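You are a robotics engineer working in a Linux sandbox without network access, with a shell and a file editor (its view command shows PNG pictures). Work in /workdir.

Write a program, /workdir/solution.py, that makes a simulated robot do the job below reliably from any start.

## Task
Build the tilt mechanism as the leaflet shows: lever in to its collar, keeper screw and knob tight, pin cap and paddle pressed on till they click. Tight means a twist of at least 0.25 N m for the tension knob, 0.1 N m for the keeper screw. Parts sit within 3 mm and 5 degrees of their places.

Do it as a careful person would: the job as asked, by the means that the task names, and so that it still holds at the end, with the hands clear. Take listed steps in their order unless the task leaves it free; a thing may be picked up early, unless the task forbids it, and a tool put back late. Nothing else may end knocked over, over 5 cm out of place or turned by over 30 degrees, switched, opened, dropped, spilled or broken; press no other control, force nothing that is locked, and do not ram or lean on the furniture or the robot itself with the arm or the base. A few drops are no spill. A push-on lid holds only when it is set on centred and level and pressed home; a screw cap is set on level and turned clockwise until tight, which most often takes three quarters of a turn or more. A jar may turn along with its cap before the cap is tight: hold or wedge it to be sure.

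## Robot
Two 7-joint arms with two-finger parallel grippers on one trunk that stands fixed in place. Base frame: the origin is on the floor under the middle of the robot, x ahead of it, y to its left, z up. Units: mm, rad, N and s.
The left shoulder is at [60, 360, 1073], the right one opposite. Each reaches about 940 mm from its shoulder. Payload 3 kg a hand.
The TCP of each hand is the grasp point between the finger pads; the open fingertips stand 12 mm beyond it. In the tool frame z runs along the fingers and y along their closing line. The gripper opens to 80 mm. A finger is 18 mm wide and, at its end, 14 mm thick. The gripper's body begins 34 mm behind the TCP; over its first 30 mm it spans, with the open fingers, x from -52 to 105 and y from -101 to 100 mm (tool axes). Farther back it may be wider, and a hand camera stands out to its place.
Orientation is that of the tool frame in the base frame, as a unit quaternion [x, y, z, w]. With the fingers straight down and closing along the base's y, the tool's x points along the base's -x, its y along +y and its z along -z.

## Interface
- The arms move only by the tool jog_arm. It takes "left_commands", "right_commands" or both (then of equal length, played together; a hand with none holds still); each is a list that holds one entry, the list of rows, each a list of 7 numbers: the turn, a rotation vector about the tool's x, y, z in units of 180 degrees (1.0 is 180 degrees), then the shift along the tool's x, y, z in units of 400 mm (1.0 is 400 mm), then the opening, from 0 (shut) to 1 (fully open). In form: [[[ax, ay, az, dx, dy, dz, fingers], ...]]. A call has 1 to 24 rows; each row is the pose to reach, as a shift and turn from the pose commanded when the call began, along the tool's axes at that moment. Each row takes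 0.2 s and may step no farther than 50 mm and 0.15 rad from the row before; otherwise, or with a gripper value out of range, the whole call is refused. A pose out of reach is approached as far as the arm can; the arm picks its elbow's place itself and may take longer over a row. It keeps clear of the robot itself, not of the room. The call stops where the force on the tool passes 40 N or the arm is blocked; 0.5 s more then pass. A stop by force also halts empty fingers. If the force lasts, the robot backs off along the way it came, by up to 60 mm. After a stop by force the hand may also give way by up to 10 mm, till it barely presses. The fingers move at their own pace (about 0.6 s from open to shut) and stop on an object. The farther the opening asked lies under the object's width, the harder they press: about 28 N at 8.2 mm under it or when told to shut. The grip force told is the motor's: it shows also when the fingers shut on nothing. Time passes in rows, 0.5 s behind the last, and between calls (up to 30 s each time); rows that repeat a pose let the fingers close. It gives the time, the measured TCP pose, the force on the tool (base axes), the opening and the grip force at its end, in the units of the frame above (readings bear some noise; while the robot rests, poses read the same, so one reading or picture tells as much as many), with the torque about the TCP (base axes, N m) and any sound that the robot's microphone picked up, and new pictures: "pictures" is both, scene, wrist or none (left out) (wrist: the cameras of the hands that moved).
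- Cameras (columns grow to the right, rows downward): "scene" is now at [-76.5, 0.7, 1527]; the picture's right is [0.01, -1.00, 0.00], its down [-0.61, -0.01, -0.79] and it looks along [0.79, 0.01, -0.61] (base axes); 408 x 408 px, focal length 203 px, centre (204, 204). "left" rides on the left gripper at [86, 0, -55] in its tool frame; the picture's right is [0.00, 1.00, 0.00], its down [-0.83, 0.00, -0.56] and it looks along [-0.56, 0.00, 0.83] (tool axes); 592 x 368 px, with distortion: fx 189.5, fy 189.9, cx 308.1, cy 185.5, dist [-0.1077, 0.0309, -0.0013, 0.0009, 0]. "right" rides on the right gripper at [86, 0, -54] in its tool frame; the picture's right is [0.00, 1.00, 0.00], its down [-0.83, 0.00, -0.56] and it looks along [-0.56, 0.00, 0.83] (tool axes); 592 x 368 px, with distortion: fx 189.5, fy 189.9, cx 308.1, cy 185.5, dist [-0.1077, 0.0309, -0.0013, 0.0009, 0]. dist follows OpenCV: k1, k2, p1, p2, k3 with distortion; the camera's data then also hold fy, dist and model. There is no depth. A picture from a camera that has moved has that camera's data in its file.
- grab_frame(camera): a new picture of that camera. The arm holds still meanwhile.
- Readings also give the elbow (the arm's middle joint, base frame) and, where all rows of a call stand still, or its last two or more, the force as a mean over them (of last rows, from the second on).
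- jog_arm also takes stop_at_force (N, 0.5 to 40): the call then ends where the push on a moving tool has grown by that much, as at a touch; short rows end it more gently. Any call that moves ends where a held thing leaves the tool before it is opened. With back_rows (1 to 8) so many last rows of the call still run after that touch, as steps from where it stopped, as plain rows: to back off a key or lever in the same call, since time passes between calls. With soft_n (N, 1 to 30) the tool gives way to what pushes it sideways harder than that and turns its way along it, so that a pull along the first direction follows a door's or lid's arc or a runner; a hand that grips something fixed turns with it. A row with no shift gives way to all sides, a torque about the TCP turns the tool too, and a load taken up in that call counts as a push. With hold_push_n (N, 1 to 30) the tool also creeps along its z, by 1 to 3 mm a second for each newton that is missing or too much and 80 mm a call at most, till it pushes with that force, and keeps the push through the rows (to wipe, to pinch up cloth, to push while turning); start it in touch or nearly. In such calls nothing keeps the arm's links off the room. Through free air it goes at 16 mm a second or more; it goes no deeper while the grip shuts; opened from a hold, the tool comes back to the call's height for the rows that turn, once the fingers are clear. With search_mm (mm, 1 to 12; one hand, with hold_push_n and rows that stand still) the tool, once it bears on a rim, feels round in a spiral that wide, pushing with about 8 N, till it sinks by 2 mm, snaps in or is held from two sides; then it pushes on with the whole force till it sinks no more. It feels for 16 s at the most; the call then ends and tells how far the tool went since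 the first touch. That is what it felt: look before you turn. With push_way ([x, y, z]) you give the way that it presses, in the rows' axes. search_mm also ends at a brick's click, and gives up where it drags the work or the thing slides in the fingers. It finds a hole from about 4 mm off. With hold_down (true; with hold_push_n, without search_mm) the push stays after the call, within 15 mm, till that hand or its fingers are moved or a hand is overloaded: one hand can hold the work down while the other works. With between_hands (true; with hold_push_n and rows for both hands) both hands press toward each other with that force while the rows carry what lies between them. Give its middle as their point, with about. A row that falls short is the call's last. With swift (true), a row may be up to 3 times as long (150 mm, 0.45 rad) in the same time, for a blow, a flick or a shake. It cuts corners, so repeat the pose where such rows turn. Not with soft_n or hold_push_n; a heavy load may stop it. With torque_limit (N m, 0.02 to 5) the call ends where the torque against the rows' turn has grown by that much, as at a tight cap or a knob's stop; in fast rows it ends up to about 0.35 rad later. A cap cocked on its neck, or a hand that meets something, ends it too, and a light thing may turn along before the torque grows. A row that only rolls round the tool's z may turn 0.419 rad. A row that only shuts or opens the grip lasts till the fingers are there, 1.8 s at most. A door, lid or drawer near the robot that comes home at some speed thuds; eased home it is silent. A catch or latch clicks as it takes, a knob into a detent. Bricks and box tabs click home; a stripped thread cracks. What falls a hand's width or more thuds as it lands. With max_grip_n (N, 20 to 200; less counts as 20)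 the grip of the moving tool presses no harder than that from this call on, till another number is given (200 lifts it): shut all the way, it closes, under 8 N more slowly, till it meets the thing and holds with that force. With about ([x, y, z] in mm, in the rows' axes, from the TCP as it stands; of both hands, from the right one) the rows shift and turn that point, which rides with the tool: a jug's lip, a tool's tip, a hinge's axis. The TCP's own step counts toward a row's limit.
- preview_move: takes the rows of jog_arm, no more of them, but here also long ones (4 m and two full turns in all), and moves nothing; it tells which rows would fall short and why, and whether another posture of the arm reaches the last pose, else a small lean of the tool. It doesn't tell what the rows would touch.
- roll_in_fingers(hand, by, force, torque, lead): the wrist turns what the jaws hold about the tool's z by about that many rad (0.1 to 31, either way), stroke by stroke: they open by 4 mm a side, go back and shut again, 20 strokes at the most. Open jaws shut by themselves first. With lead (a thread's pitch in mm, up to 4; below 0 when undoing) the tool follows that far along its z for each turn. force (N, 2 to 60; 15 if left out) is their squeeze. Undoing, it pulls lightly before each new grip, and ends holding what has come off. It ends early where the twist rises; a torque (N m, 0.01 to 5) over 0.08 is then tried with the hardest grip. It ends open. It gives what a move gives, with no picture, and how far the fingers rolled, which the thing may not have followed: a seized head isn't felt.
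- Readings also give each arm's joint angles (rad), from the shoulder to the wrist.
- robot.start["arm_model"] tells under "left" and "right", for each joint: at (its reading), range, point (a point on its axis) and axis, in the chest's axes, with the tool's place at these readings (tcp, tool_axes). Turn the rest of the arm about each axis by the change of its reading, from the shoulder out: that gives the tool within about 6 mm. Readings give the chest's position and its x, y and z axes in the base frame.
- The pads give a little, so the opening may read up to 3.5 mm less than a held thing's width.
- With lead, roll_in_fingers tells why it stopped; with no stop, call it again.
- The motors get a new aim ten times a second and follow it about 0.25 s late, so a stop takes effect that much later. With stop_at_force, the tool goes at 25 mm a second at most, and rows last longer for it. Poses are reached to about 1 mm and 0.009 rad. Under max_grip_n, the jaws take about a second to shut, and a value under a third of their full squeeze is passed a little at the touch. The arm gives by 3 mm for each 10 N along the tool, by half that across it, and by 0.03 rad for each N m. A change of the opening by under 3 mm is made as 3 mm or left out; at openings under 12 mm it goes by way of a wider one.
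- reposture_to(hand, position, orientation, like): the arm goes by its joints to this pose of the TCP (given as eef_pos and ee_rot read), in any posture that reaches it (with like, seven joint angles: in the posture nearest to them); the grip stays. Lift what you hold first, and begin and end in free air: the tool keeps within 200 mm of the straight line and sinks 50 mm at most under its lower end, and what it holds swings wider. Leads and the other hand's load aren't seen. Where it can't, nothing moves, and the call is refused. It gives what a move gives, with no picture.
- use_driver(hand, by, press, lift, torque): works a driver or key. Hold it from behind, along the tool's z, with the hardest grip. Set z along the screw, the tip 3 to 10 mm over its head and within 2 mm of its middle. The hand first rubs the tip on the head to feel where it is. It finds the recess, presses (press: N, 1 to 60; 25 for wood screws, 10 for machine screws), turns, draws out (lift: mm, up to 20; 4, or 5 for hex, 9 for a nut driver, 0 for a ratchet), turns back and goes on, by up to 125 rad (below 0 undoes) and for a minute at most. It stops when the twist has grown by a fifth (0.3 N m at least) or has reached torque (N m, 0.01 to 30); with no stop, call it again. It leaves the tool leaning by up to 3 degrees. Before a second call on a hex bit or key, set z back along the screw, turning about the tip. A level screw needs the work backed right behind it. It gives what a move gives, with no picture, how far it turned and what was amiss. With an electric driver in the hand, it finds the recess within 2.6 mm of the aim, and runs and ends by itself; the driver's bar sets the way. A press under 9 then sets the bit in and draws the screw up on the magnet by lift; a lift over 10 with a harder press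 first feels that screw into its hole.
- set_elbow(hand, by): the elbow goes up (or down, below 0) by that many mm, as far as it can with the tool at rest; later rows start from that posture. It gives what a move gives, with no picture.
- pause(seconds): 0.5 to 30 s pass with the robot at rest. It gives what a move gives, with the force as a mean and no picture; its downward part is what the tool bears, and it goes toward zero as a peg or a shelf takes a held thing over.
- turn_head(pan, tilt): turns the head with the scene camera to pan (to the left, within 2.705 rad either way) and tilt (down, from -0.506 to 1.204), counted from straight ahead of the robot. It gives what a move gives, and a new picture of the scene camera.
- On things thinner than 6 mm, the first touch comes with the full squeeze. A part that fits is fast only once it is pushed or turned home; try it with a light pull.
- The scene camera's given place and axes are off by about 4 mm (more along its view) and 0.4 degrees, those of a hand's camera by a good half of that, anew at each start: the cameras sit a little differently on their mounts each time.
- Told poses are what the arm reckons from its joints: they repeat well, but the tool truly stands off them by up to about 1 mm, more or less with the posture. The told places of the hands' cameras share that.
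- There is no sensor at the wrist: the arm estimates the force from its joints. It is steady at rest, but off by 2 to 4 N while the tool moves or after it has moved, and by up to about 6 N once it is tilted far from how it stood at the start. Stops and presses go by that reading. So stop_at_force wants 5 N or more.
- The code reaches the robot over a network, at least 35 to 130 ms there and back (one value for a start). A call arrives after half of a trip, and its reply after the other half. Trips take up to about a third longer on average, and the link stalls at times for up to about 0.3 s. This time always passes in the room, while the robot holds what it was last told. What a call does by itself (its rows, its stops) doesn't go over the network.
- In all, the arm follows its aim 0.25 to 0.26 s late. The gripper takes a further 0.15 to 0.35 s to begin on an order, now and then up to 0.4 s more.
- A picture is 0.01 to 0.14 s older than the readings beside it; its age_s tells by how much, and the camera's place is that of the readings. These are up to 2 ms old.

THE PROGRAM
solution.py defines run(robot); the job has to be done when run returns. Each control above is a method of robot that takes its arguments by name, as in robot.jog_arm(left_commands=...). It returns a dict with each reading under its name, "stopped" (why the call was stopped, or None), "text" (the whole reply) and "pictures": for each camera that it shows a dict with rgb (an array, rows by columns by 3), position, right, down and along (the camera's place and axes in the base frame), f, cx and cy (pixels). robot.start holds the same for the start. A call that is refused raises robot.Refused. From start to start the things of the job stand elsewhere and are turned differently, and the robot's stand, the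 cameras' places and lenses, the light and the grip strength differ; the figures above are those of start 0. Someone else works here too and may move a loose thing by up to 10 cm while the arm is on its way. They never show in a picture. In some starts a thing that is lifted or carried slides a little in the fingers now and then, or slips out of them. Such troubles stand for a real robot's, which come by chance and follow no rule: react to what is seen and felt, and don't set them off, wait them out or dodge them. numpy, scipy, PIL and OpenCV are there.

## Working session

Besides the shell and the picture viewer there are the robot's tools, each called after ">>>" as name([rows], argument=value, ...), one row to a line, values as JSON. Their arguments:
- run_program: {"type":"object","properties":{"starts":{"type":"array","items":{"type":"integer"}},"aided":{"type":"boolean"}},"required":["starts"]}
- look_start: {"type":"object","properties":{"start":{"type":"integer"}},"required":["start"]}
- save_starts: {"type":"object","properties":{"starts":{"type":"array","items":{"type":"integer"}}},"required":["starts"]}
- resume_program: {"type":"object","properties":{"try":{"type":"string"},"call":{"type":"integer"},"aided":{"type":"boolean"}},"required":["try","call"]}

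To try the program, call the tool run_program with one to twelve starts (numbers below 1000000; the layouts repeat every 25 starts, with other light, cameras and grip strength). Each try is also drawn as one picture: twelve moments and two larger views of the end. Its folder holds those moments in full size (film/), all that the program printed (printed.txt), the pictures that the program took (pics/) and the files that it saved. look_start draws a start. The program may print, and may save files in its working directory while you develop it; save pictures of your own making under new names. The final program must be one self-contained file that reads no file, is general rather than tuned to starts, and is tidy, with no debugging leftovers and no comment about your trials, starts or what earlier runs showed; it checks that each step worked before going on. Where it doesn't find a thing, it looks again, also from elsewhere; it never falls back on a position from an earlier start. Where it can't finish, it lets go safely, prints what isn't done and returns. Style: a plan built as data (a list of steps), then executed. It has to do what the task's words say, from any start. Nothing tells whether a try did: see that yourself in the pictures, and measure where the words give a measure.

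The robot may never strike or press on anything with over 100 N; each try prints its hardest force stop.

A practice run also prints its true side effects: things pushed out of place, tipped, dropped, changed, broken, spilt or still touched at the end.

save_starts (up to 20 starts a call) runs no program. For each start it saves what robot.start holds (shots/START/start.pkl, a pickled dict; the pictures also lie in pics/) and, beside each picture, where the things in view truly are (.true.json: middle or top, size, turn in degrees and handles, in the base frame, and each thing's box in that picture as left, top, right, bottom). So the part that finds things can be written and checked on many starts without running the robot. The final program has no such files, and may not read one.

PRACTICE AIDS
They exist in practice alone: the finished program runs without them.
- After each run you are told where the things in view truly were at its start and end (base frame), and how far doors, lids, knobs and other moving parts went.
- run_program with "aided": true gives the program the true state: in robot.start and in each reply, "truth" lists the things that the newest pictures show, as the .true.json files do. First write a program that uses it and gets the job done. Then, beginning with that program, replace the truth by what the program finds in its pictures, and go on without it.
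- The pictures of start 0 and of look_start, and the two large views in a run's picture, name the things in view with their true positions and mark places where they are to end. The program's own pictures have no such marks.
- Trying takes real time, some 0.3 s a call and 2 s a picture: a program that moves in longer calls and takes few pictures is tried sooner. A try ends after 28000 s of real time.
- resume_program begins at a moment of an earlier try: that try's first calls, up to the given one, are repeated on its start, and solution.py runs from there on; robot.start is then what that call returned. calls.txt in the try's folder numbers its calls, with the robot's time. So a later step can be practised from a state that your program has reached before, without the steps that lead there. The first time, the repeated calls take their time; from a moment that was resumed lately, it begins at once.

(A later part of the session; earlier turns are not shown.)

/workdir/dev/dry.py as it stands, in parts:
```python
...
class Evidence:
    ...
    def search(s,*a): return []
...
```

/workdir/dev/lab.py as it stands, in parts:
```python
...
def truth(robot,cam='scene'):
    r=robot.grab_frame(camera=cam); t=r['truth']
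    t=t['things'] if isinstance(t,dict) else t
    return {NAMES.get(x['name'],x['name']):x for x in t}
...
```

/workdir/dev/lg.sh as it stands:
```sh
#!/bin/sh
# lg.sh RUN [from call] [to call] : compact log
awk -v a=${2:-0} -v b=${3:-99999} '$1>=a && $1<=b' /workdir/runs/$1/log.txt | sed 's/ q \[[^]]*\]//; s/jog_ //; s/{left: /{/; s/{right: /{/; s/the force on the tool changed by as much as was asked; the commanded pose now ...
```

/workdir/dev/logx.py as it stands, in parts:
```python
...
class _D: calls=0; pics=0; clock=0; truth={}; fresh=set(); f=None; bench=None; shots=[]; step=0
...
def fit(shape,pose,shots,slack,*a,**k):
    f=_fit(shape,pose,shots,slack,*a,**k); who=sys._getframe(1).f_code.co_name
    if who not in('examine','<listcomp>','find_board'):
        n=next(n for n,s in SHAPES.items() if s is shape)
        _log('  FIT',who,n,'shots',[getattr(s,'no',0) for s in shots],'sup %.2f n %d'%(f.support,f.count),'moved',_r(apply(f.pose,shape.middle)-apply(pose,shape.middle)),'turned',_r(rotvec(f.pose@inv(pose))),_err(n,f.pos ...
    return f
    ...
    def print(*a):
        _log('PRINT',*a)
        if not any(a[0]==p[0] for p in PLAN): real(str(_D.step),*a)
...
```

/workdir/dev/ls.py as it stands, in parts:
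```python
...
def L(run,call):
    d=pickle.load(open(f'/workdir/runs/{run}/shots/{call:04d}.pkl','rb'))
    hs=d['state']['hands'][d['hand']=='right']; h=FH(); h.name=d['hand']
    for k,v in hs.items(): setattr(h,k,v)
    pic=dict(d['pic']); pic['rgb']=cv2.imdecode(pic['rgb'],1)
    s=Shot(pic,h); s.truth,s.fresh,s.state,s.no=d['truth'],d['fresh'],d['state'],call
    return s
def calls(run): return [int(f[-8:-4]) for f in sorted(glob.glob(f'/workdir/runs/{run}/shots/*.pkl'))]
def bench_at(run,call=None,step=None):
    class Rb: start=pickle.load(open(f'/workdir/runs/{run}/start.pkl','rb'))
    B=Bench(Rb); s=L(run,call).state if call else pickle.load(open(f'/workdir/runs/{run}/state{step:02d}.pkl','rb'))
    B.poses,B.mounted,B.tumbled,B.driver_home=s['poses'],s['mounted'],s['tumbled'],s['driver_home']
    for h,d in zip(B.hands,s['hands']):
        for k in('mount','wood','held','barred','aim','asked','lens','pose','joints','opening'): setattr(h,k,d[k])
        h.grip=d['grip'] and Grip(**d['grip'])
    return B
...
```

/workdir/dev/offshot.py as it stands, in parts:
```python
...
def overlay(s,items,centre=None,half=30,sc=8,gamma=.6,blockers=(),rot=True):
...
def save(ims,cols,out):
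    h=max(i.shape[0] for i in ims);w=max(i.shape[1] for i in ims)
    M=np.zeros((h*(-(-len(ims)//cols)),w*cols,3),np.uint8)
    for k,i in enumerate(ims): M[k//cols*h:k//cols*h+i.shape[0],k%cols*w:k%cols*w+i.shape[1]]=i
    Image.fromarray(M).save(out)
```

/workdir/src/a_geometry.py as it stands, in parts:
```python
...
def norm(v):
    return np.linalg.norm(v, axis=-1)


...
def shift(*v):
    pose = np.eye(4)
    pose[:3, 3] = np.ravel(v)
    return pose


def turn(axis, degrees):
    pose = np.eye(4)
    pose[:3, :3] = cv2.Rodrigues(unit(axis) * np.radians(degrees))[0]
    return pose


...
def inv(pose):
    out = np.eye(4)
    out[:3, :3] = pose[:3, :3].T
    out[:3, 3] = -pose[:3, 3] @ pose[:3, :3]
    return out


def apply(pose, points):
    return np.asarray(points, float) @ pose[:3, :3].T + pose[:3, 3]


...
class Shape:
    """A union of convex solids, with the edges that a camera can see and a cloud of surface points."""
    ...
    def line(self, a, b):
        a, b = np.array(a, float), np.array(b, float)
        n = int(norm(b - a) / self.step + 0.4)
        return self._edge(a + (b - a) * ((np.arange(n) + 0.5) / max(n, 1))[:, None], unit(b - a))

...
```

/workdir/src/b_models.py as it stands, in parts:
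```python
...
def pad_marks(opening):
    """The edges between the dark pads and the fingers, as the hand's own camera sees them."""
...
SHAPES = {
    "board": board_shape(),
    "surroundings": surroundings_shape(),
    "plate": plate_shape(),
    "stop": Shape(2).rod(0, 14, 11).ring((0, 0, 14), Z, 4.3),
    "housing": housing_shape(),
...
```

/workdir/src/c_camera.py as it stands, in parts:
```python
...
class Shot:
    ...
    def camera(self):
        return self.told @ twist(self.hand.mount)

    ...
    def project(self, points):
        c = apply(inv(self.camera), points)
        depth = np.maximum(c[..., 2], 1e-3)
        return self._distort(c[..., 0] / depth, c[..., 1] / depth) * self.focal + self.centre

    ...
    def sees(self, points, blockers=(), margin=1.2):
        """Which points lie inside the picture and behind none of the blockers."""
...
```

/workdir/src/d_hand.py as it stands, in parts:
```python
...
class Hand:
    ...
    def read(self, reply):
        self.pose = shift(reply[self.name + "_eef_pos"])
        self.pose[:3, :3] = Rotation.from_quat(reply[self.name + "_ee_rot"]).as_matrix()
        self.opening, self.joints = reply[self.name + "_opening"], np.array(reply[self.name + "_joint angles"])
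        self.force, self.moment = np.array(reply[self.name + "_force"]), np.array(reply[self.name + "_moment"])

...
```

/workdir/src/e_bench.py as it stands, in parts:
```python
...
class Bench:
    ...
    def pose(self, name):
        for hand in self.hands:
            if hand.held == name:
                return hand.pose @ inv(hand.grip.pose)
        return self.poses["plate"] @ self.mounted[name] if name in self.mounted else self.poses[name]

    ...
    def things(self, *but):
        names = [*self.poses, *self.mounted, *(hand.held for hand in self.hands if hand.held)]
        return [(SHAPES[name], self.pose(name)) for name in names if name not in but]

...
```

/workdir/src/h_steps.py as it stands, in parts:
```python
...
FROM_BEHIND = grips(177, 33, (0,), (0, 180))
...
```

```bash
cd /workdir && export OMP_NUM_THREADS=1 && grep -n "STEP 14" runs/028_start1/log.txt; a=$(grep "STEP 14" runs/028_start1/log.txt | awk '{print $1}'); sh dev/lg.sh 028_start1 $a $((a+48)) | cut -c1-215
```

```text
590: 401  906.4 ==== STEP 14 drive_screw cpu 38
401 906.4 r LOOK check_seat>views>view
 401 906.4 FIT fit_plate plate shots [401] sup 0.50 n 547 moved [2.7,2.1,-2.3] turned [0,0,-0.0] err[3.0,1.7,-1.9] dyaw -0.0 tilt 0
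 401 906.4 FIT check_seat screw shots [401] sup 0.46 n 47 moved [-0.4,0.1,-0.3] turned [0,0.1,0.0] err[-0.2,-0.2,3.3] tilt 0
 401 906.4 SEAT screw True true-in-plate [-75.8,-45.3,61.0] want [-75.3,-45.5,54.3]
 401 906.4 PRINT tighten the keeper screw
 401 906.4 ==== STEP 14 drive_screw cpu 38
402 909.9 r {13} p [794.7,-136.9,891.1] z [0,0,-1.0] F [0.4,2.1,-0.9] op 80.1 view>travel>follow
403 909.9 r LOOK confirm>views>view
404 913.2 r {12} p [823.2,-170.1,892.2] z [0,-0.01,-1.0] F [0.4,2.8,-1.4] op 80.1 view>travel>follow
405 913.2 r LOOK confirm>views>view
 405 913.2 EXAM screwdriver sup 0.51 n 340 err[-1.1,1.7,-1.1] tilt 0
 405 913.2 CONFIRM screwdriver True err[-1.1,1.7,-1.0] tilt 0 z [0.03,1.0,0.04]
 405 913.2 PICK screwdriver right grip 0 cost 1.1 to [822.6,-234.7,759.0]
406 915.0 r {3} p [823.2,-170,892.2] z [0,-0.01,-1.0] F [0.3,2.7,-1.3] op 44.0 pick>travel>fingers
407 916.2 r {3} p [826.6,-109.5,860.6] z [0.1,0.03,-0.99] F [0.1,1.8,-0.9] op 44.0 pick>travel>follow
408 918.9 r {3,saf: 12} p [827.4,-88.8,820.2] z [0.13,0.04,-0.99] F [-1.5,2.6,1.0] op 44.0 pick>travel>follow
409 918.9 r LOOK pick_driver>pick>pick
 409 918.9 FIT pick screwdriver shots [409] sup 0.45 n 97 moved [0.8,-0.3,0.0] turned [0,0,0.1] err[-0.3,1.4,-1.0] tilt 0
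410 921.6 r {9,saf: 6} p [828.0,-88.3,778.0] z [0.13,0.04,-0.99] F [0.6,1.0,-0.1] op 44.0 pick>pick>feel
411 923.0 r {4,saf: 6} p [827.4,-88.1,770.4] z [0.13,0.04,-0.99] F [0.5,1.7,-0.1] op 44.0 pick>pick>feel
412 925.0 r {3} p [827.3,-88.4,770.0] z [0.13,0.04,-0.99] F [0.1,1.3,-0.4] op 33.2 pick>pick>fingers
413 926.6 r {5} p [827.9,-88.4,794.9] z [0.13,0.04,-0.99] F [0.3,1.7,-1.9] op 33.2 pick_driver>pick>pick
414 929.6 r {11} p [620.1,-20,1007.4] z [0,0.7,-0.71] F [1.5,0.1,-0.3] op 33.2 hand_over>travel>follow
 415 929.6 r LOOK drive_screw>take_driver>hand_over
 415 929.6 FIT check_load screwdriver shots [415] sup 0.40 n 107 moved [0.3,-1.3,1.2] turned [-1.4,-0.2,-0.2] err[-0.7,1.1,0.9] tilt 43
416 931.4 l {3} p [469.2,418.9,1039.5] z [0.01,0,-1.0] F [-1.2,0.8,0.2] op 50.0 hand_over>travel>fingers
417 935.4 l {17} p [610.9,65.6,1062.5] z [0,-0.7,-0.71] F [0,-0.3,-1.5] op 50.0 hand_over>travel>follow
418 936.9 l {1,saf: 12} p [620.8,45.1,1062.9] z [-0.01,-0.73,-0.69] F [-0.3,-0.9,-1.7] op 50.0 hand_over>travel>follow
 419 936.9 l LOOK drive_screw>take_driver>hand_over
 419 936.9 FIT hand_over screwdriver shots [415,419] sup 0.35 n 138 moved [-0.1,-0.7,0.6] turned [0.1,0.1,-0.1] err[-0.6,-0.2,2.2] tilt 43
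420 940.0 l {12,saf: 8} p [621.4,4.3,1024.8] z [-0.01,-0.73,-0.69] F [0.1,1.1,-0.4] op 50.0 take_driver>hand_over>feel
421 941.6 l {3} p [620.7,4.6,1024.7] z [0,-0.73,-0.69] F [-0.4,0.6,-0.9] op 33.3 take_driver>hand_over>fingers
422 943.2 r {3} p [620.4,-19.6,1006.7] z [0,0.71,-0.71] F [0.5,-1.0,-3.3] op 50.2 hand_over>let_go>fingers
423 945.5 r {9,saf: 12} p [620.4,-51.2,1038.9] z [0,0.71,-0.71] F [1.8,0,-0.9] op 50.2 hand_over>let_go>feel
 424 947.0 r {4} p [620.3,-86.3,1074.0] z [0,0.71,-0.71] F [0.4,0.5,-0.6] op 50.2 drive_screw>take_driver>hand_over
425 951.0 r {17} p [470.2,-420.3,1040.0] z [0,0,-1.0] F [0.7,1.3,-0.7] op 50.2 park>travel>follow
 426 951.0 l LOOK drive_screw>take_driver
 426 951.0 FIT check_load screwdriver shots [426] sup 0.31 n 84 moved [-0.8,-1.5,0.2] turned [-0.5,0.4,-0.4] err[-0.8,-1.0,1.2] tilt 43
427 956.1 l {21} p [605.6,142.9,1037.4] z [0.01,-0.02,-1.0] F [-0.4,-1.6,-1.1] op 33.3 approach>travel>follow
 428 956.1 l LOOK drive_screw>take_aim
 428 956.1 FIT check_load screwdriver shots [428] sup 0.28 n 86 moved [-3.9,1.1,-0.9] turned [0.7,2.5,-0.0] err[-6.4,3.9,-0.9] tilt 90
 428 956.1 FIT fit_plate plate shots [428] sup 0.17 n 602 moved [0.7,-2.7,2.2] turned [0,0,-0.3] err[3.7,-1.0,3.3] dyaw -0.4 tilt 0
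 429 957.2 l {2,saf: 6} p [606.6,142.1,1033.1] z [0.05,-0.02,-1.0] F [0.8,-1.2,-0.8] op 33.3 drive_screw>feel
 430 957.2 l LOOK drive_screw>take_aim
 430 957.2 FIT check_load screwdriver shots [430] sup 0.22 n 87 moved [-0.5,0.4,-0.3] turned [0.2,0.2,0.0] err[-6.7,4.0,-1.6] tilt 92
 430 957.2 FIT fit_plate plate shots [430] sup 0.16 n 581 moved [-0.4,-2.7,2.1] turned [0,0,0.0] err[2.6,-1.0,3.2] dyaw -0.0 tilt 0
 431 958.1 l {1,saf: 6} p [606.5,141.8,1029.7] z [0.05,-0.03,-1.0] F [0,-0.2,-0.9] op 33.3 drive_screw>feel
 432 1020.9 l use_ {hand: left,by: 60,press: 10,lift: 4,torque: 0.3} p [618.0,137.5,1005.2] z [0.05,0.02,-1.0] F [0,-0.2,-0.1] op 33.3 STOP:the bit has found no recess ['turned: 0.0','stopped: the bit has found no r
 433 1023.1 l {8,saf: 15} p [618.9,138.3,1034.8] z [0.05,0.02,-1.0] F [0.3,-0.9,-2.0] op 33.3 drive_screw>feel
 433 1023.1 TROUBLE the keeper screw is not down and tight (the bit has found no recess) drive_screw
 433 1023.1 PRINT trouble: the keeper screw is not down and tight (the bit has found no recess)
434 1026.0 l {11} p [606.7,141.9,1037.9] z [0.05,-0.03,-1.0] F [-1.2,0.1,-1.4] op 33.3 approach>travel>follow
 435 1026.0 l LOOK drive_screw>take_aim
 435 1026.0 FIT check_load screwdriver shots [435] sup 0.27 n 85 moved [-0.4,0.1,0.1] turned [0.1,0.5,-0.0] err[-7.9,4.6,-1.7] tilt 93
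 435 1026.0 FIT fit_plate plate shots [435] sup 0.19 n 606 moved [0.5,-2.9,2.1] turned [0,0,-0.5] err[3.5,-1.1,3.2] dyaw -0.6 tilt 0
 436 1027.1 l {2,saf: 6} p [606.7,143.0,1032.9] z [0.06,-0.03,-1.0] F [-1.2,-0.8,-0.8] op 33.3 drive_screw>feel
 437 1027.1 l LOOK drive_screw>take_aim
 437 1027.1 FIT check_load screwdriver shots [437] sup 0.29 n 89 moved [-0.4,-0.1,-0.4] turned [0,0.3,-0.0] err[-7.5,4.0,-1.1] tilt 93
 437 1027.1 FIT fit_plate plate shots [437] sup 0.20 n 616 moved [0.5,-2.5,1.9] turned [0,0,-0.5] err[3.5,-0.8,3.0] dyaw -0.6 tilt 0
 438 1028.0 l {1,saf: 6} p [607.5,142.2,1030.9] z [0.06,-0.03,-1.0] F [-0.6,-1.0,-1.6] op 33.3 drive_screw>feel
 439 1073.7 l use_ {hand: left,by: 60,press: 10,lift: 4,torque: 0.3} p [620.3,136.1,999.3] z [0.1,-0.01,-0.99] F [-1.6,-0.6,-1.6] op 33.3 STOP:the bit has slid off the head ['turned: 0.0','stopped: the bit has slid 
 440 1075.9 l {8,saf: 15} p [620.2,136.3,1029.2] z [0.1,-0.01,-0.99] F [-0.9,-0.6,-3.4] op 33.3 drive_screw>feel
 440 1075.9 TROUBLE the keeper screw is not down and tight (the bit has slid off the head) drive_screw
 440 1075.9 PRINT trouble: the keeper screw is not down and tight (the bit has slid off the head)
441 1080.7 l {20} p [607.0,143.1,1038.5] z [0.06,-0.03,-1.0] F [-0.5,-0.5,-1.1] op 33.3 approach>travel>follow
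 442 1080.7 l LOOK drive_screw>take_aim
 442 1080.7 FIT check_load screwdriver shots [442] sup 0.23 n 91 moved [-0.7,0.5,-0.3] turned [0.3,0.4,0.0] err[-9.0,4.8,-2.8] tilt 93
 442 1080.7 FIT fit_plate plate shots [442] sup 0.20 n 623 moved [0.6,-2.5,1.9] turned [0,0,-0.4] err[3.6,-0.7,3.0] dyaw -0.4 tilt 0
 443 1081.8 l {2,saf: 6} p [605.8,142.6,1033.9] z [0.07,-0.04,-1.0] F [0.4,-0.3,-0.8] op 33.3 drive_screw>feel
 444 1081.8 l LOOK drive_screw>take_aim
 444 1081.8 FIT check_load screwdriver shots [444] sup 0.34 n 87 moved [1.8,0,0.4] turned [0,-1.1,0.0] err[-7.4,4.8,-2.1] tilt 94
 444 1081.8 FIT fit_plate plate shots [444] sup 0.17 n 615 moved [0.3,-2.7,1.9] turned [0,0,-0.3] err[3.3,-1.0,3.0] dyaw -0.4 tilt 0
 445 1082.9 l {2,saf: 6} p [606.6,142.3,1030.9] z [0.05,-0.04,-1.0] F [-0.3,0,-1.5] op 33.3 drive_screw>feel
 446 1121.1 l use_ {hand: left,by: 60,press: 10,lift: 4,torque: 0.3} p [617.4,135.2,1000.5] z [0.01,-0.01,-1.0] F [-0.6,-0.3,-1.6] op 33.3 STOP:the bit has slid off the head ['turned: 0.0','stopped: the bit has slid
 447 1123.2 l {8,saf: 15} p [617.7,135.8,1030.9] z [0.01,-0.01,-1.0] F [-0.6,-0.5,-1.3] op 33.3 drive_screw>feel
 447 1123.2 TROUBLE the keeper screw is not down and tight (the bit has slid off the head) drive_screw
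 447 1123.2 PRINT trouble: the keeper screw is not down and tight (the bit has slid off the head)
448 1124.7 l {4} p [606.3,142.5,1038.9] z [0.06,-0.04,-1.0] F [-0.4,-0.9,-1.3] op 33.3 approach>travel>follow
 449 1124.7 l LOOK drive_screw>take_aim
 449 1124.7 FIT check_load screwdriver shots [449] sup 0.29 n 91 moved [-0.2,0.7,-0.3] turned [0.5,0.1,0.0] err[-7.5,5.6,-2.3] tilt 93
 449 1124.7 FIT fit_plate plate shots [449] sup 0.19 n 623 moved [0.5,-2.2,1.9] turned [0,0,-0.4] err[3.5,-0.4,3.0] dyaw -0.5 tilt 0
```

```bash
cd /workdir && export OMP_NUM_THREADS=1 && cat > /tmp/a.py <<'E'
exec(open('dev/ls.py').read())
R='028_start1'
ims=[]
for c in (426,428):
    s=L(R,c); B=bench_at(R,c)
    print(s.truth['screwdriver'],s.truth['plate'],s.truth['screw'])
    print(s.tool, B.left.grip.pose)
    t=s.truth['plate']; P=shift(t['centre'][0],t['centre'][1],749)@turn(Z,t['yaw']+90)
    D=s.tool@inv(FROM_BEHIND[0].pose)
    ims.append(overlay(s,[(SHAPES['plate'],P),(SHAPES['screwdriver'],D)],centre=apply(s.tool,(0,0,60)),half=75,sc=5.5,gamma=.7))
save(ims,2,'tmp/v.png')
E
python3 /tmp/a.py
```

```text
{'name': 'cross screwdriver', 'centre': [621.0, -51.0, 972.0], 'size': [204.0, 34.0, 31.0], 'yaw': -90.0, 'tilt': 43, 'foot_top_z': [890.0, 1053.0], 'handles': [[621.0, -9.0, 1009.0]]} {'name': 'mechanism plate', 'centre': [688.0, 173.0, 790.0], 'size': [176.0, 250.0, 82.0], 'yaw': -101.0, 'tilt': 0, 'foot_top_z': [749.0, 831.0]} {'name': 'keeper screw', 'centre': [605.0, 143.0, 810.0], 'size': [11.0, 11.0, 16.0], 'yaw': 169.0, 'tilt': 0, 'foot_top_z': [802.0, 818.0]}
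[[  -0.    -1.     0.   621. ]
 [  -0.7    0.    -0.7    4.5]
 [   0.7   -0.    -0.7 1024.7]
 [   0.     0.     0.     1. ]] [[ -1.   0.   0.   0.]
 [  0.   1.   0.   0.]
 [ -0.   0.  -1. 177.]
 [  0.   0.   0.   1.]]
{'name': 'cross screwdriver', 'centre': [608.0, 140.0, 961.0], 'size': [204.0, 34.0, 31.0], 'yaw': -101.0, 'tilt': 90, 'foot_top_z': [859.0, 1063.0], 'handles': [[609.0, 141.0, 1018.0]]} {'name': 'mechanism plate', 'centre': [688.0, 173.0, 790.0], 'size': [176.0, 250.0, 82.0], 'yaw': -101.0, 'tilt': 0, 'foot_top_z': [749.0, 831.0]} {'name': 'keeper screw', 'centre': [605.0, 143.0, 810.0], 'size': [11.0, 11.0, 16.0], 'yaw': 169.0, 'tilt': 0, 'foot_top_z': [802.0, 818.0]}
[[  -0.9    0.3    0.   605.6]
 [   0.3    0.9   -0.   142.9]
 [  -0.    -0.    -1.  1037.4]
 [   0.     0.     0.     1. ]] [[ -1.    0.    0.    0.4]
 [ -0.    1.   -0.   -0. ]
 [ -0.   -0.   -1.  178. ]
 [  0.    0.    0.    1. ]]
```

View /workdir/tmp/v.png

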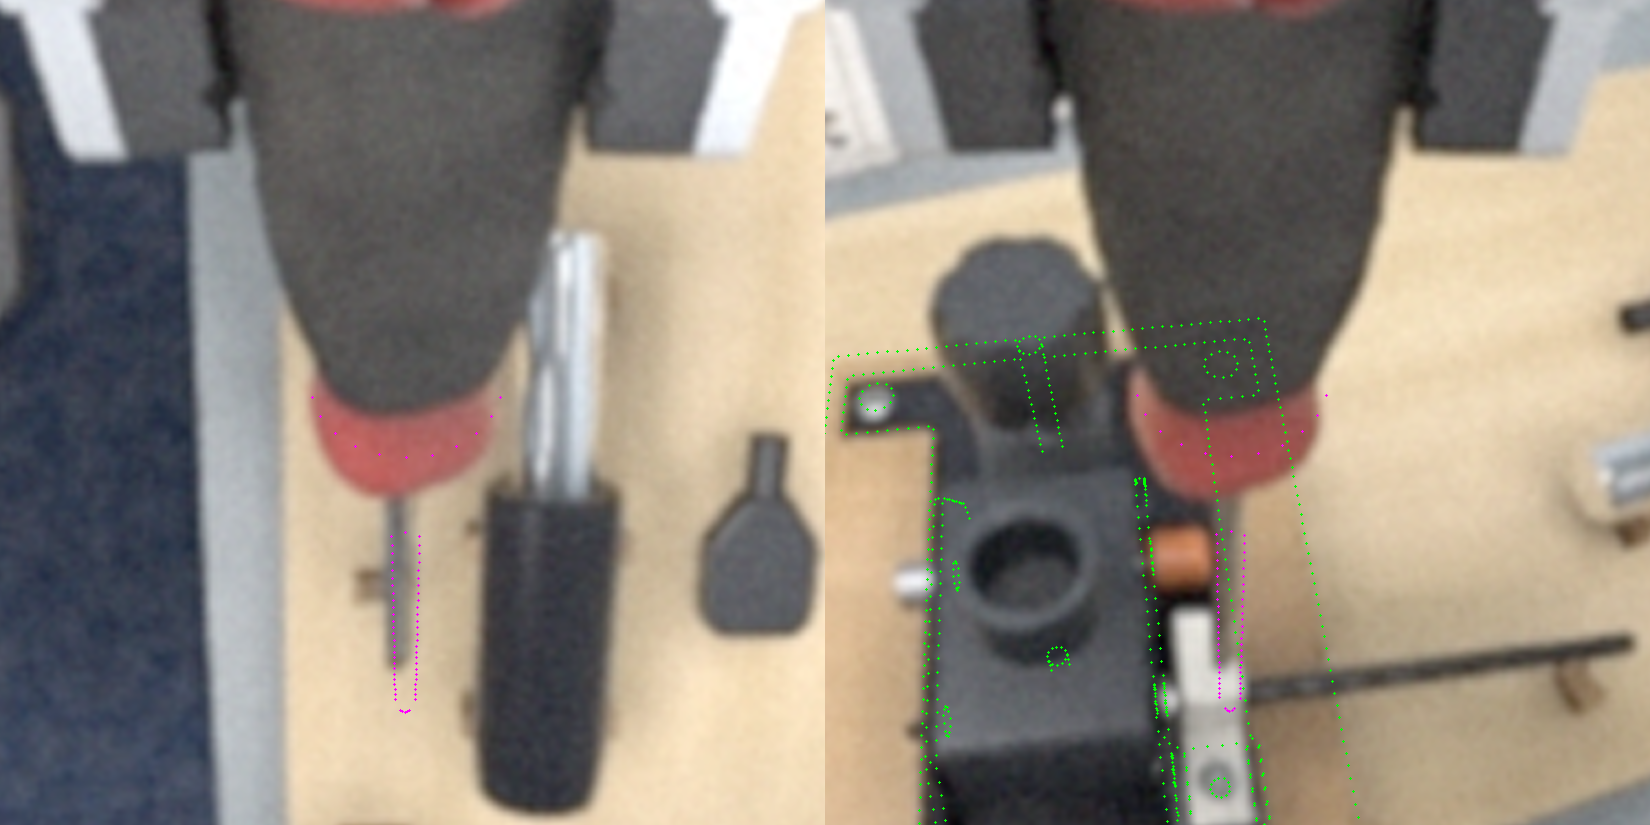

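```bash
cd /workdir && export OMP_NUM_THREADS=1 && cat > /tmp/a.py <<'E'
exec(open('dev/ls.py').read())
R='028_start1'
ims=[]
np.set_printoptions(precision=3)
for c in (405,415,419,426):
    s=L(R,c); B=bench_at(R,c)
    print(c,s.truth['screwdriver']); print(s.tool)
    D=B.pose('screwdriver') if c!=405 else bench_at(R,409).pose('screwdriver')
    print(D)
    s.blockers=[(s.blockers[0][0],shift(0,0,9999))]
    ims.append(overlay(s,[(SHAPES['screwdriver'],D),(pad_marks(s.opening),s.tool)],centre=apply(D,(0,0,125)),half=135,sc=3,gamma=.7))
save(ims,2,'tmp/v.png')
E
python3 /tmp/a.py
```

```text
405 {'name': 'cross screwdriver', 'centre': [827.0, -135.0, 764.0], 'size': [204.0, 34.0, 31.0], 'yaw': -91.0, 'tilt': 0, 'foot_top_z': [749.0, 780.0], 'handles': [[828.0, -78.0, 764.0]]}
[[  -0.172   -0.985   -0.     823.2  ]
 [  -0.985    0.172   -0.006 -170.1  ]
 [   0.006   -0.      -1.     892.2  ]
 [   0.       0.       0.       1.   ]]
[[   0.001   -0.999    0.033  822.597]
 [   0.04     0.033    0.999 -234.702]
 [  -0.999   -0.       0.04   758.967]
 [   0.       0.       0.       1.   ]]
415 {'name': 'cross screwdriver', 'centre': [621.0, -51.0, 972.0], 'size': [204.0, 34.0, 31.0], 'yaw': -90.0, 'tilt': 43, 'foot_top_z': [890.0, 1054.0], 'handles': [[620.0, -9.0, 1010.0]]}
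[[  -0.002   -1.      -0.002  620.1  ]
 [  -0.71     0.       0.704  -20.   ]
 [  -0.704    0.003   -0.71  1007.4  ]
 [   0.       0.       0.       1.   ]]
[[  -0.002   -1.       0.002  619.739]
 [   0.704    0.       0.71  -120.699]
 [  -0.71     0.003    0.704  900.279]
 [   0.       0.       0.       1.   ]]
419 {'name': 'cross screwdriver', 'centre': [621.0, -50.0, 971.0], 'size': [204.0, 34.0, 31.0], 'yaw': -90.0, 'tilt': 43, 'foot_top_z': [890.0, 1053.0], 'handles': [[621.0, -8.0, 1009.0]]}
[[  -0.009   -1.      -0.005  620.8  ]
 [  -0.687    0.01    -0.726   45.1  ]
 [   0.726   -0.003   -0.688 1062.9  ]
 [   0.       0.       0.       1.   ]]
[[   0.004   -1.       0.001  620.412]
 [   0.684    0.004    0.729 -123.538]
 [  -0.729   -0.002    0.684  903.159]
 [   0.       0.       0.       1.   ]]
426 {'name': 'cross screwdriver', 'centre': [621.0, -51.0, 972.0], 'size': [204.0, 34.0, 31.0], 'yaw': -90.0, 'tilt': 43, 'foot_top_z': [890.0, 1053.0], 'handles': [[621.0, -9.0, 1009.0]]}
[[  -0.006   -1.       0.     621.   ]
 [  -0.684    0.004   -0.729    4.5  ]
 [   0.729   -0.005   -0.684 1024.7  ]
 [   0.       0.       0.       1.   ]]
[[   0.006   -1.      -0.     621.062]
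 [   0.684    0.004    0.729 -124.576]
 [  -0.729   -0.005    0.684  903.586]
 [   0.       0.       0.       1.   ]]
```

View /workdir/tmp/v.png

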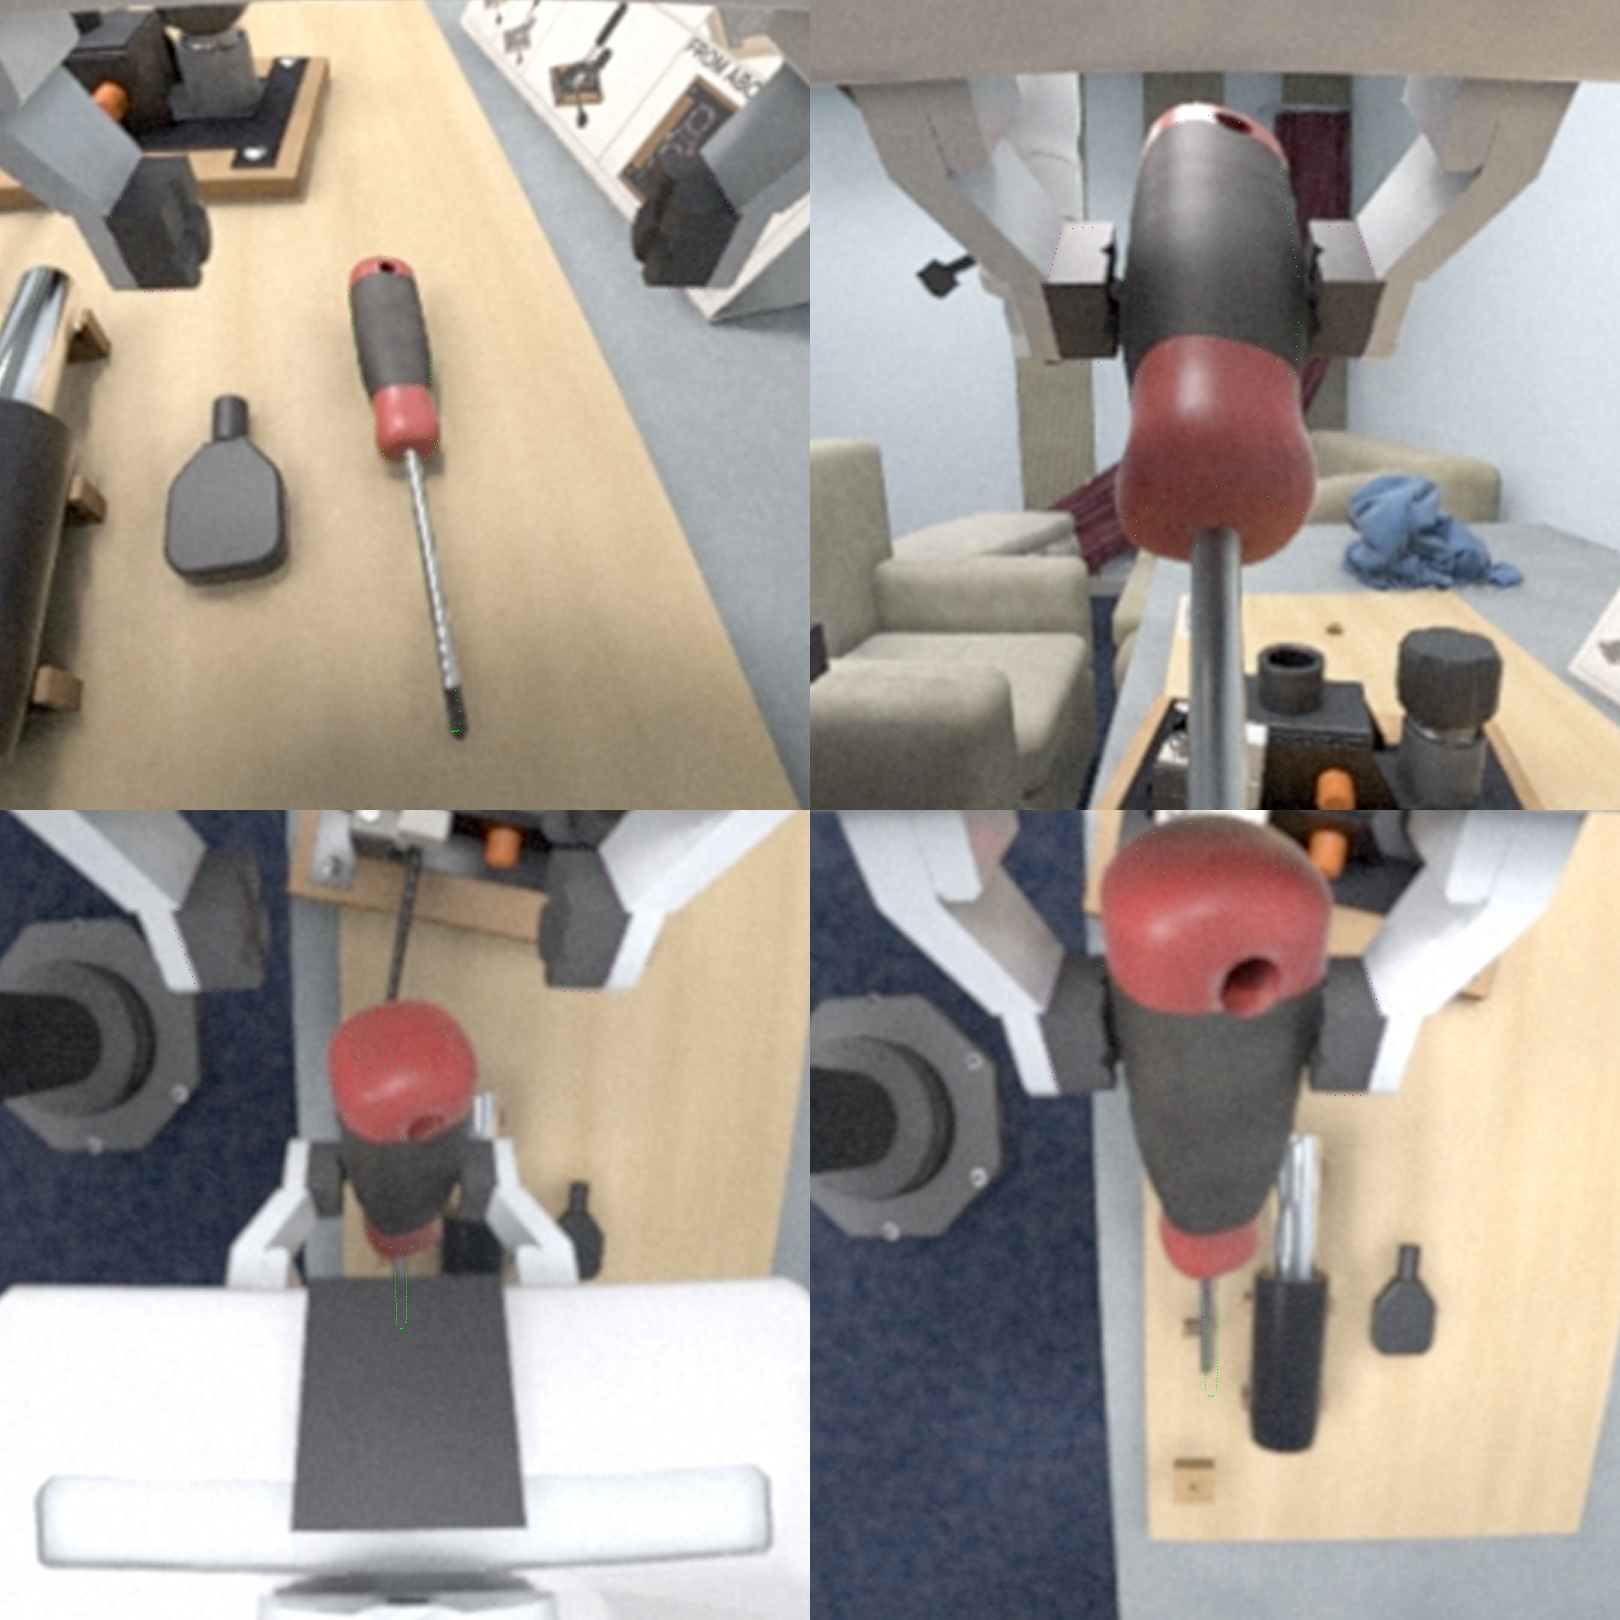

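```bash
cd /workdir && export OMP_NUM_THREADS=1 && cat > /tmp/a.py <<'E'
exec(open('dev/ls.py').read())
R='028_start1'
np.set_printoptions(precision=2)
cs=[c for c in calls(R) if c<410]
B=bench_at(R,409); D=B.pose('screwdriver')
tip=D[:3,3]
ims=[];sel=[]
for c in cs:
    s=L(R,c)
    if s.hand.name!='right': continue
    s.hand.mount=B.right.mount
    d=norm(s.camera[:3,3]-tip)
    if s.sees(tip[None])[0] and d<330: sel.append((d,c,s))
sel.sort(key=lambda t:t[0])
for d,c,s in sel[:12]:
    print(c,round(d),s.camera[:3,3]-tip)
    ims.append(overlay(s,[(SHAPES['screwdriver'],D)],centre=apply(D,(0,0,20)),half=40,sc=5,gamma=.7,rot=False))
save(ims,4,'tmp/v.png')
E
python3 /tmp/a.py
```

```text
405 192 [-15.57 -18.93 189.96]
360 201 [-130.43  -73.85  134.37]
150 213 [-136.51 -146.05   73.27]
358 215 [-164.65   27.12  135.26]
363 217 [-181.02  -15.93  118.6 ]
156 235 [-128.33 -168.14  101.26]
138 237 [-146.07 -114.64  147.26]
161 237 [-157.65 -167.74   57.58]
403 241 [-112.35   99.18  188.85]
380 267 [-232.64  -76.73  106.56]
136 270 [-226.75  -14.94  146.67]
17 298 [-143.96 -103.74  239.13]
```

View /workdir/tmp/v.png

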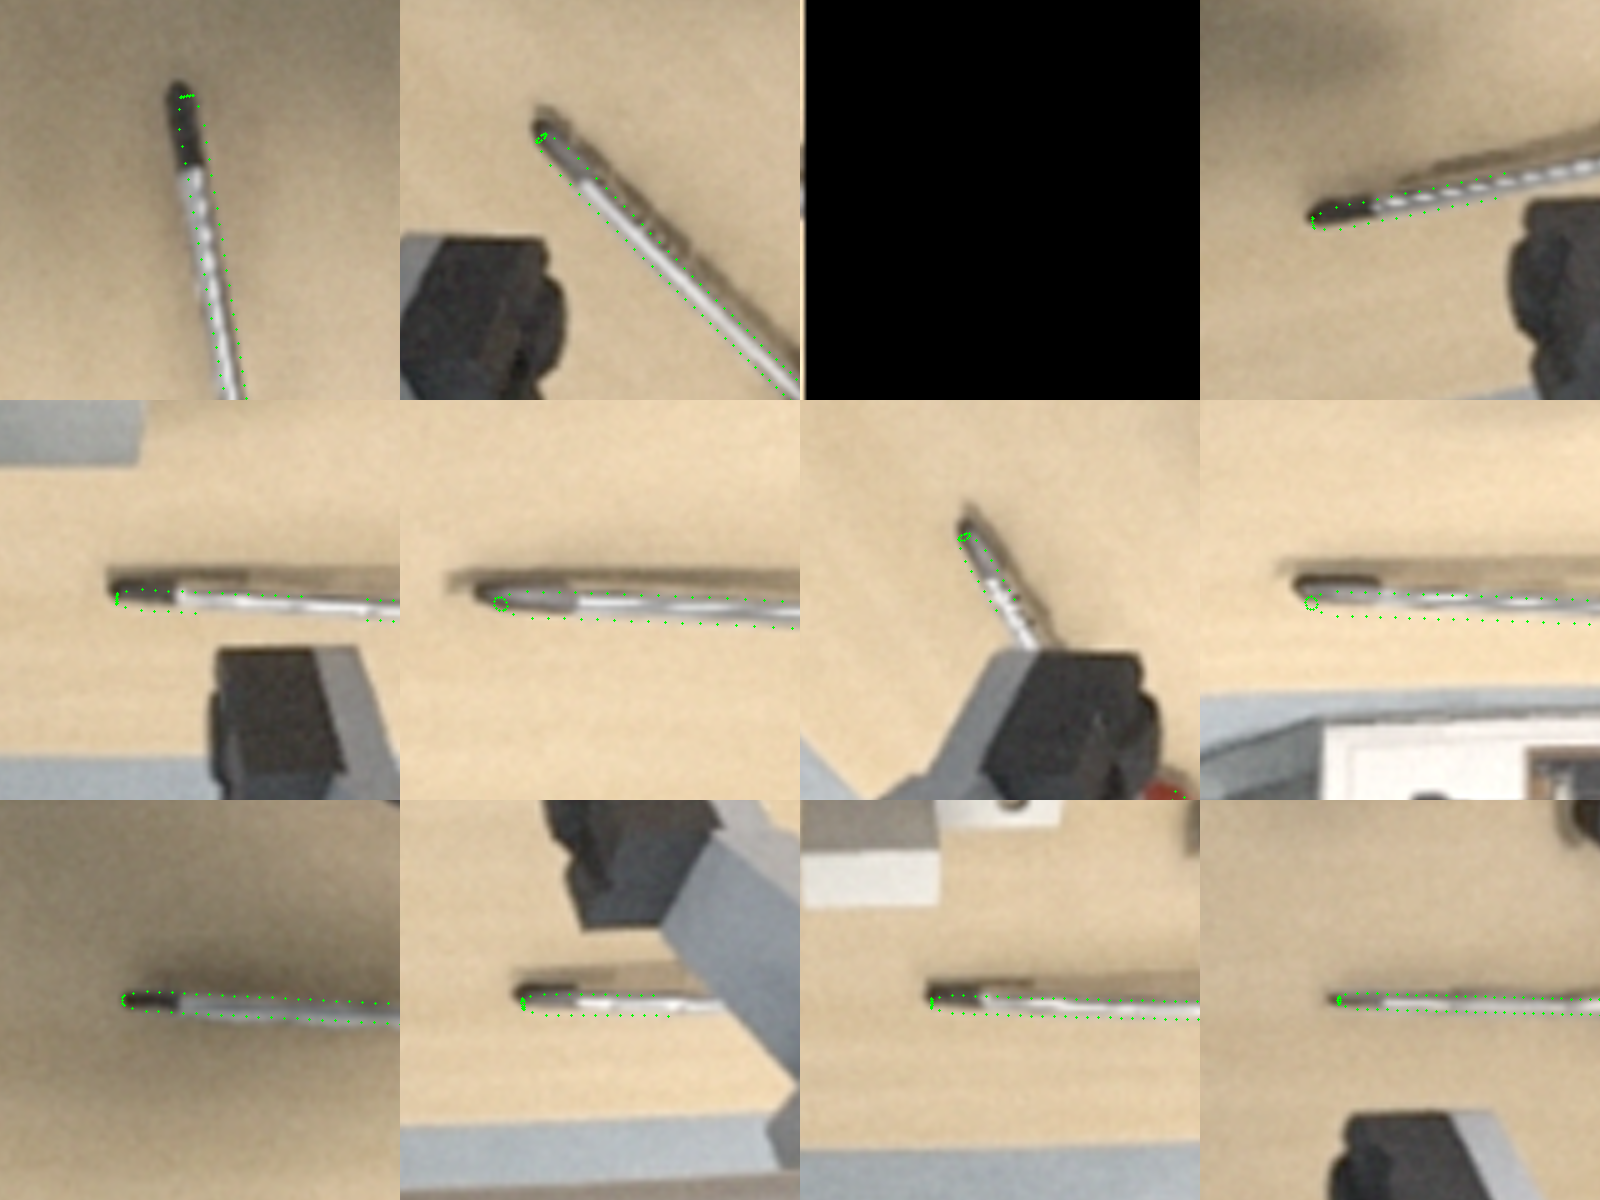

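```bash
cd /workdir && export OMP_NUM_THREADS=1 && cat > /tmp/a.py <<'E'
exec(open('dev/ls.py').read())
R='028_start1'
np.set_printoptions(precision=2)
ims=[]
for c in (426,428,430,435,437,442):
    s=L(R,c)
    print(c,s.hand.mount, (inv(s.tool)@s.camera)[:3,3], s.project(apply(s.tool,[(0,0,178),(-5,0,178),(-10,0,178)])).ravel())
    sh=Shape(5)
    for x in (-15,-10,-5,0,5): sh.line((x,-5,178),(x,5,178))
    ims.append(overlay(s,[(sh,s.tool)],centre=apply(s.tool,(0,0,150)),half=25,sc=10,gamma=.8))
save(ims,3,'tmp/v.png')
E
python3 /tmp/a.py
```

```text
426 [-0.04  1.82  0.61  0.02  0.03 -0.08] [ 83.51   0.01 -55.11] [307.8  136.58 307.79 140.32 307.78 143.98]
428 [-0.04  1.82  0.61  0.02  0.03 -0.08] [ 83.25   0.31 -54.83] [307.89 136.84 307.89 140.59 307.88 144.26]
430 [-0.04  1.82  0.61  0.02  0.03 -0.08] [ 83.53   0.31 -54.84] [307.7  137.11 307.7  140.85 307.69 144.51]
435 [-0.04  1.82  0.61  0.02  0.03 -0.08] [ 83.47   0.17 -55.28] [308.09 137.01 308.08 140.74 308.08 144.4 ]
437 [-0.04  1.82  0.61  0.02  0.03 -0.08] [ 83.52   0.7  -54.51] [307.53 137.52 307.53 141.26 307.53 144.93]
442 [-0.04  1.82  0.61  0.02  0.03 -0.08] [ 83.46   0.36 -54.81] [307.74 137.03 307.74 140.77 307.74 144.44]
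```

View /workdir/tmp/v.png

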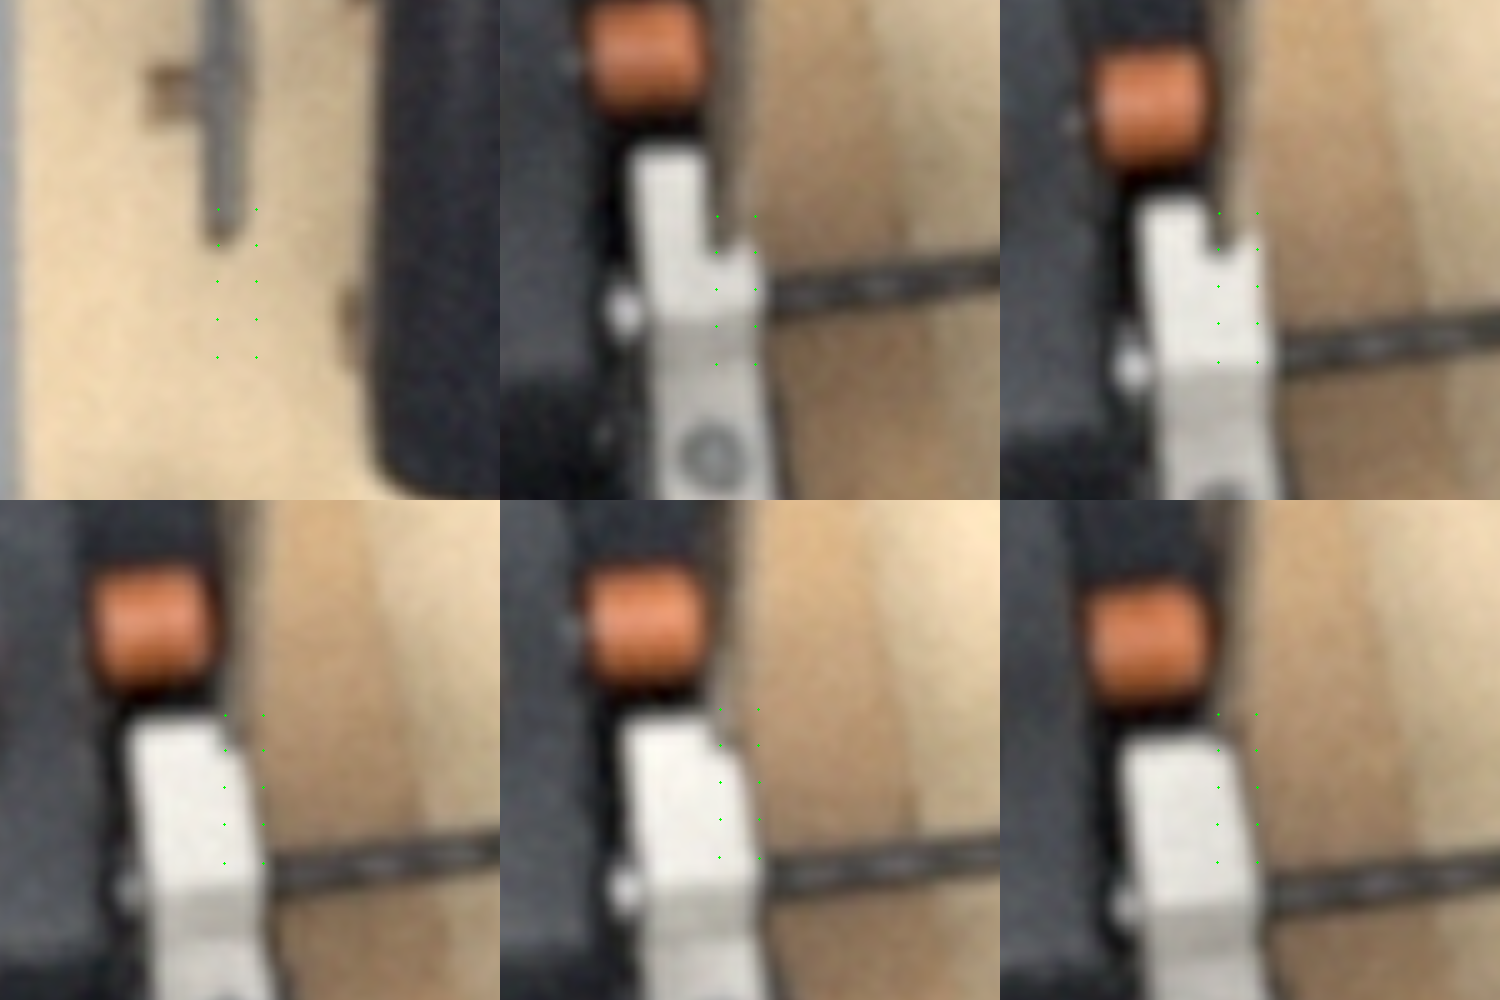

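```bash
cd /workdir && export OMP_NUM_THREADS=1
cat > dev/ev_plate.py <<'E'
exec(open('dev/ls.py').read())
import collections
rows=collections.defaultdict(list)
for R in sys.argv[1:]:
    for line in open(f'runs/{R}/log.txt'):
        m=re.search(r'FIT fit_plate plate shots \[([\d, ]+)\]',line)
        if not m: continue
        cs=[int(c) for c in m[1].split(',')]
        if len(cs)>1 or cs[0]<60: continue
        shots=[L(R,c) for c in cs]; B=bench_at(R,cs[-1]); s=shots[-1]
        if 'plate' not in s.fresh or 'plate' not in B.poses: continue
        t=s.truth['plate']; P=B.poses['plate']
        blockers=B.things('plate',*B.mounted)+[(SHAPES[n],P@q) for n,q in B.mounted.items()]
        held=s.hand.held is not None
        for key,(dz,sz) in {'free':(0,1),'0':(0,0),'-1':(-1,0),'-1/.15':(-1,.15),'-.7/.1':(-.7,.1),'-1.5':(-1.5,0)}.items():
            f=fit(SHAPES['plate'],shift(0,0,dz)@P,shots,(2,2,sz,0,0,1),(4,3,2,1.5),blockers,P)
            e=f.pose[:2,3]-t['centre'][:2]
            rows[key,held].append((R,cs[0],*e,f.support,f.count))
pickle.dump(dict(rows),open('tmp/evplate.pkl','wb'))
for k,v in rows.items():
    a=np.array([r[2:] for r in v]); runs=np.array([r[0] for r in v])
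    d=a[:,:2].copy()
    for R in set(runs): d[runs==R]-=np.median(d[runs==R],0)
    print(k,len(v),'mean',a[:,:2].mean(0),'rms %.2f'%np.sqrt((a[:,:2]**2).sum(1).mean()),'about median: rms %.2f p90 %.2f max %.2f'%(np.sqrt((d**2).sum(1).mean()),np.percentile(norm(d),90),norm(d).max()),'sup %.2f'%a[:,2].mean())
E
time python3 dev/ev_plate.py 028_start1 028_start6 028_start11 028_start2 028_start3
```

```text
('free', True) 51 mean [ 0.6 -0.1] rms 1.81 about median: rms 1.67 p90 3.20 max 3.64 sup 0.50
('0', True) 51 mean [ 0.5 -0.2] rms 1.96 about median: rms 1.84 p90 3.42 max 3.79 sup 0.45
('-1', True) 51 mean [ 0.8 -0.2] rms 1.98 about median: rms 1.67 p90 2.43 max 3.90 sup 0.43
('-1/.15', True) 51 mean [ 0.8 -0.2] rms 1.93 about median: rms 1.56 p90 2.43 max 2.77 sup 0.44
('-.7/.1', True) 51 mean [ 0.7 -0.2] rms 1.94 about median: rms 1.61 p90 2.58 max 2.82 sup 0.45
('-1.5', True) 51 mean [ 0.9 -0.1] rms 2.04 about median: rms 1.77 p90 2.65 max 4.85 sup 0.40
('free', False) 74 mean [0.  0.1] rms 1.23 about median: rms 1.03 p90 1.24 max 4.44 sup 0.59
('0', False) 74 mean [-0.1  0. ] rms 1.26 about median: rms 1.06 p90 1.18 max 5.14 sup 0.53
('-1', False) 74 mean [0.1 0. ] rms 1.18 about median: rms 0.95 p90 1.25 max 3.66 sup 0.55
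('-1/.15', False) 74 mean [0.1 0. ] rms 1.14 about median: rms 0.89 p90 1.20 max 3.66 sup 0.56
('-.7/.1', False) 74 mean [0. 0.] rms 1.13 about median: rms 0.90 p90 1.25 max 3.76 sup 0.56
('-1.5', False) 74 mean [0.2 0. ] rms 1.21 about median: rms 0.96 p90 1.33 max 3.49 sup 0.53
real	0m18.539s
user	0m18.186s
sys	0m0.280s
```

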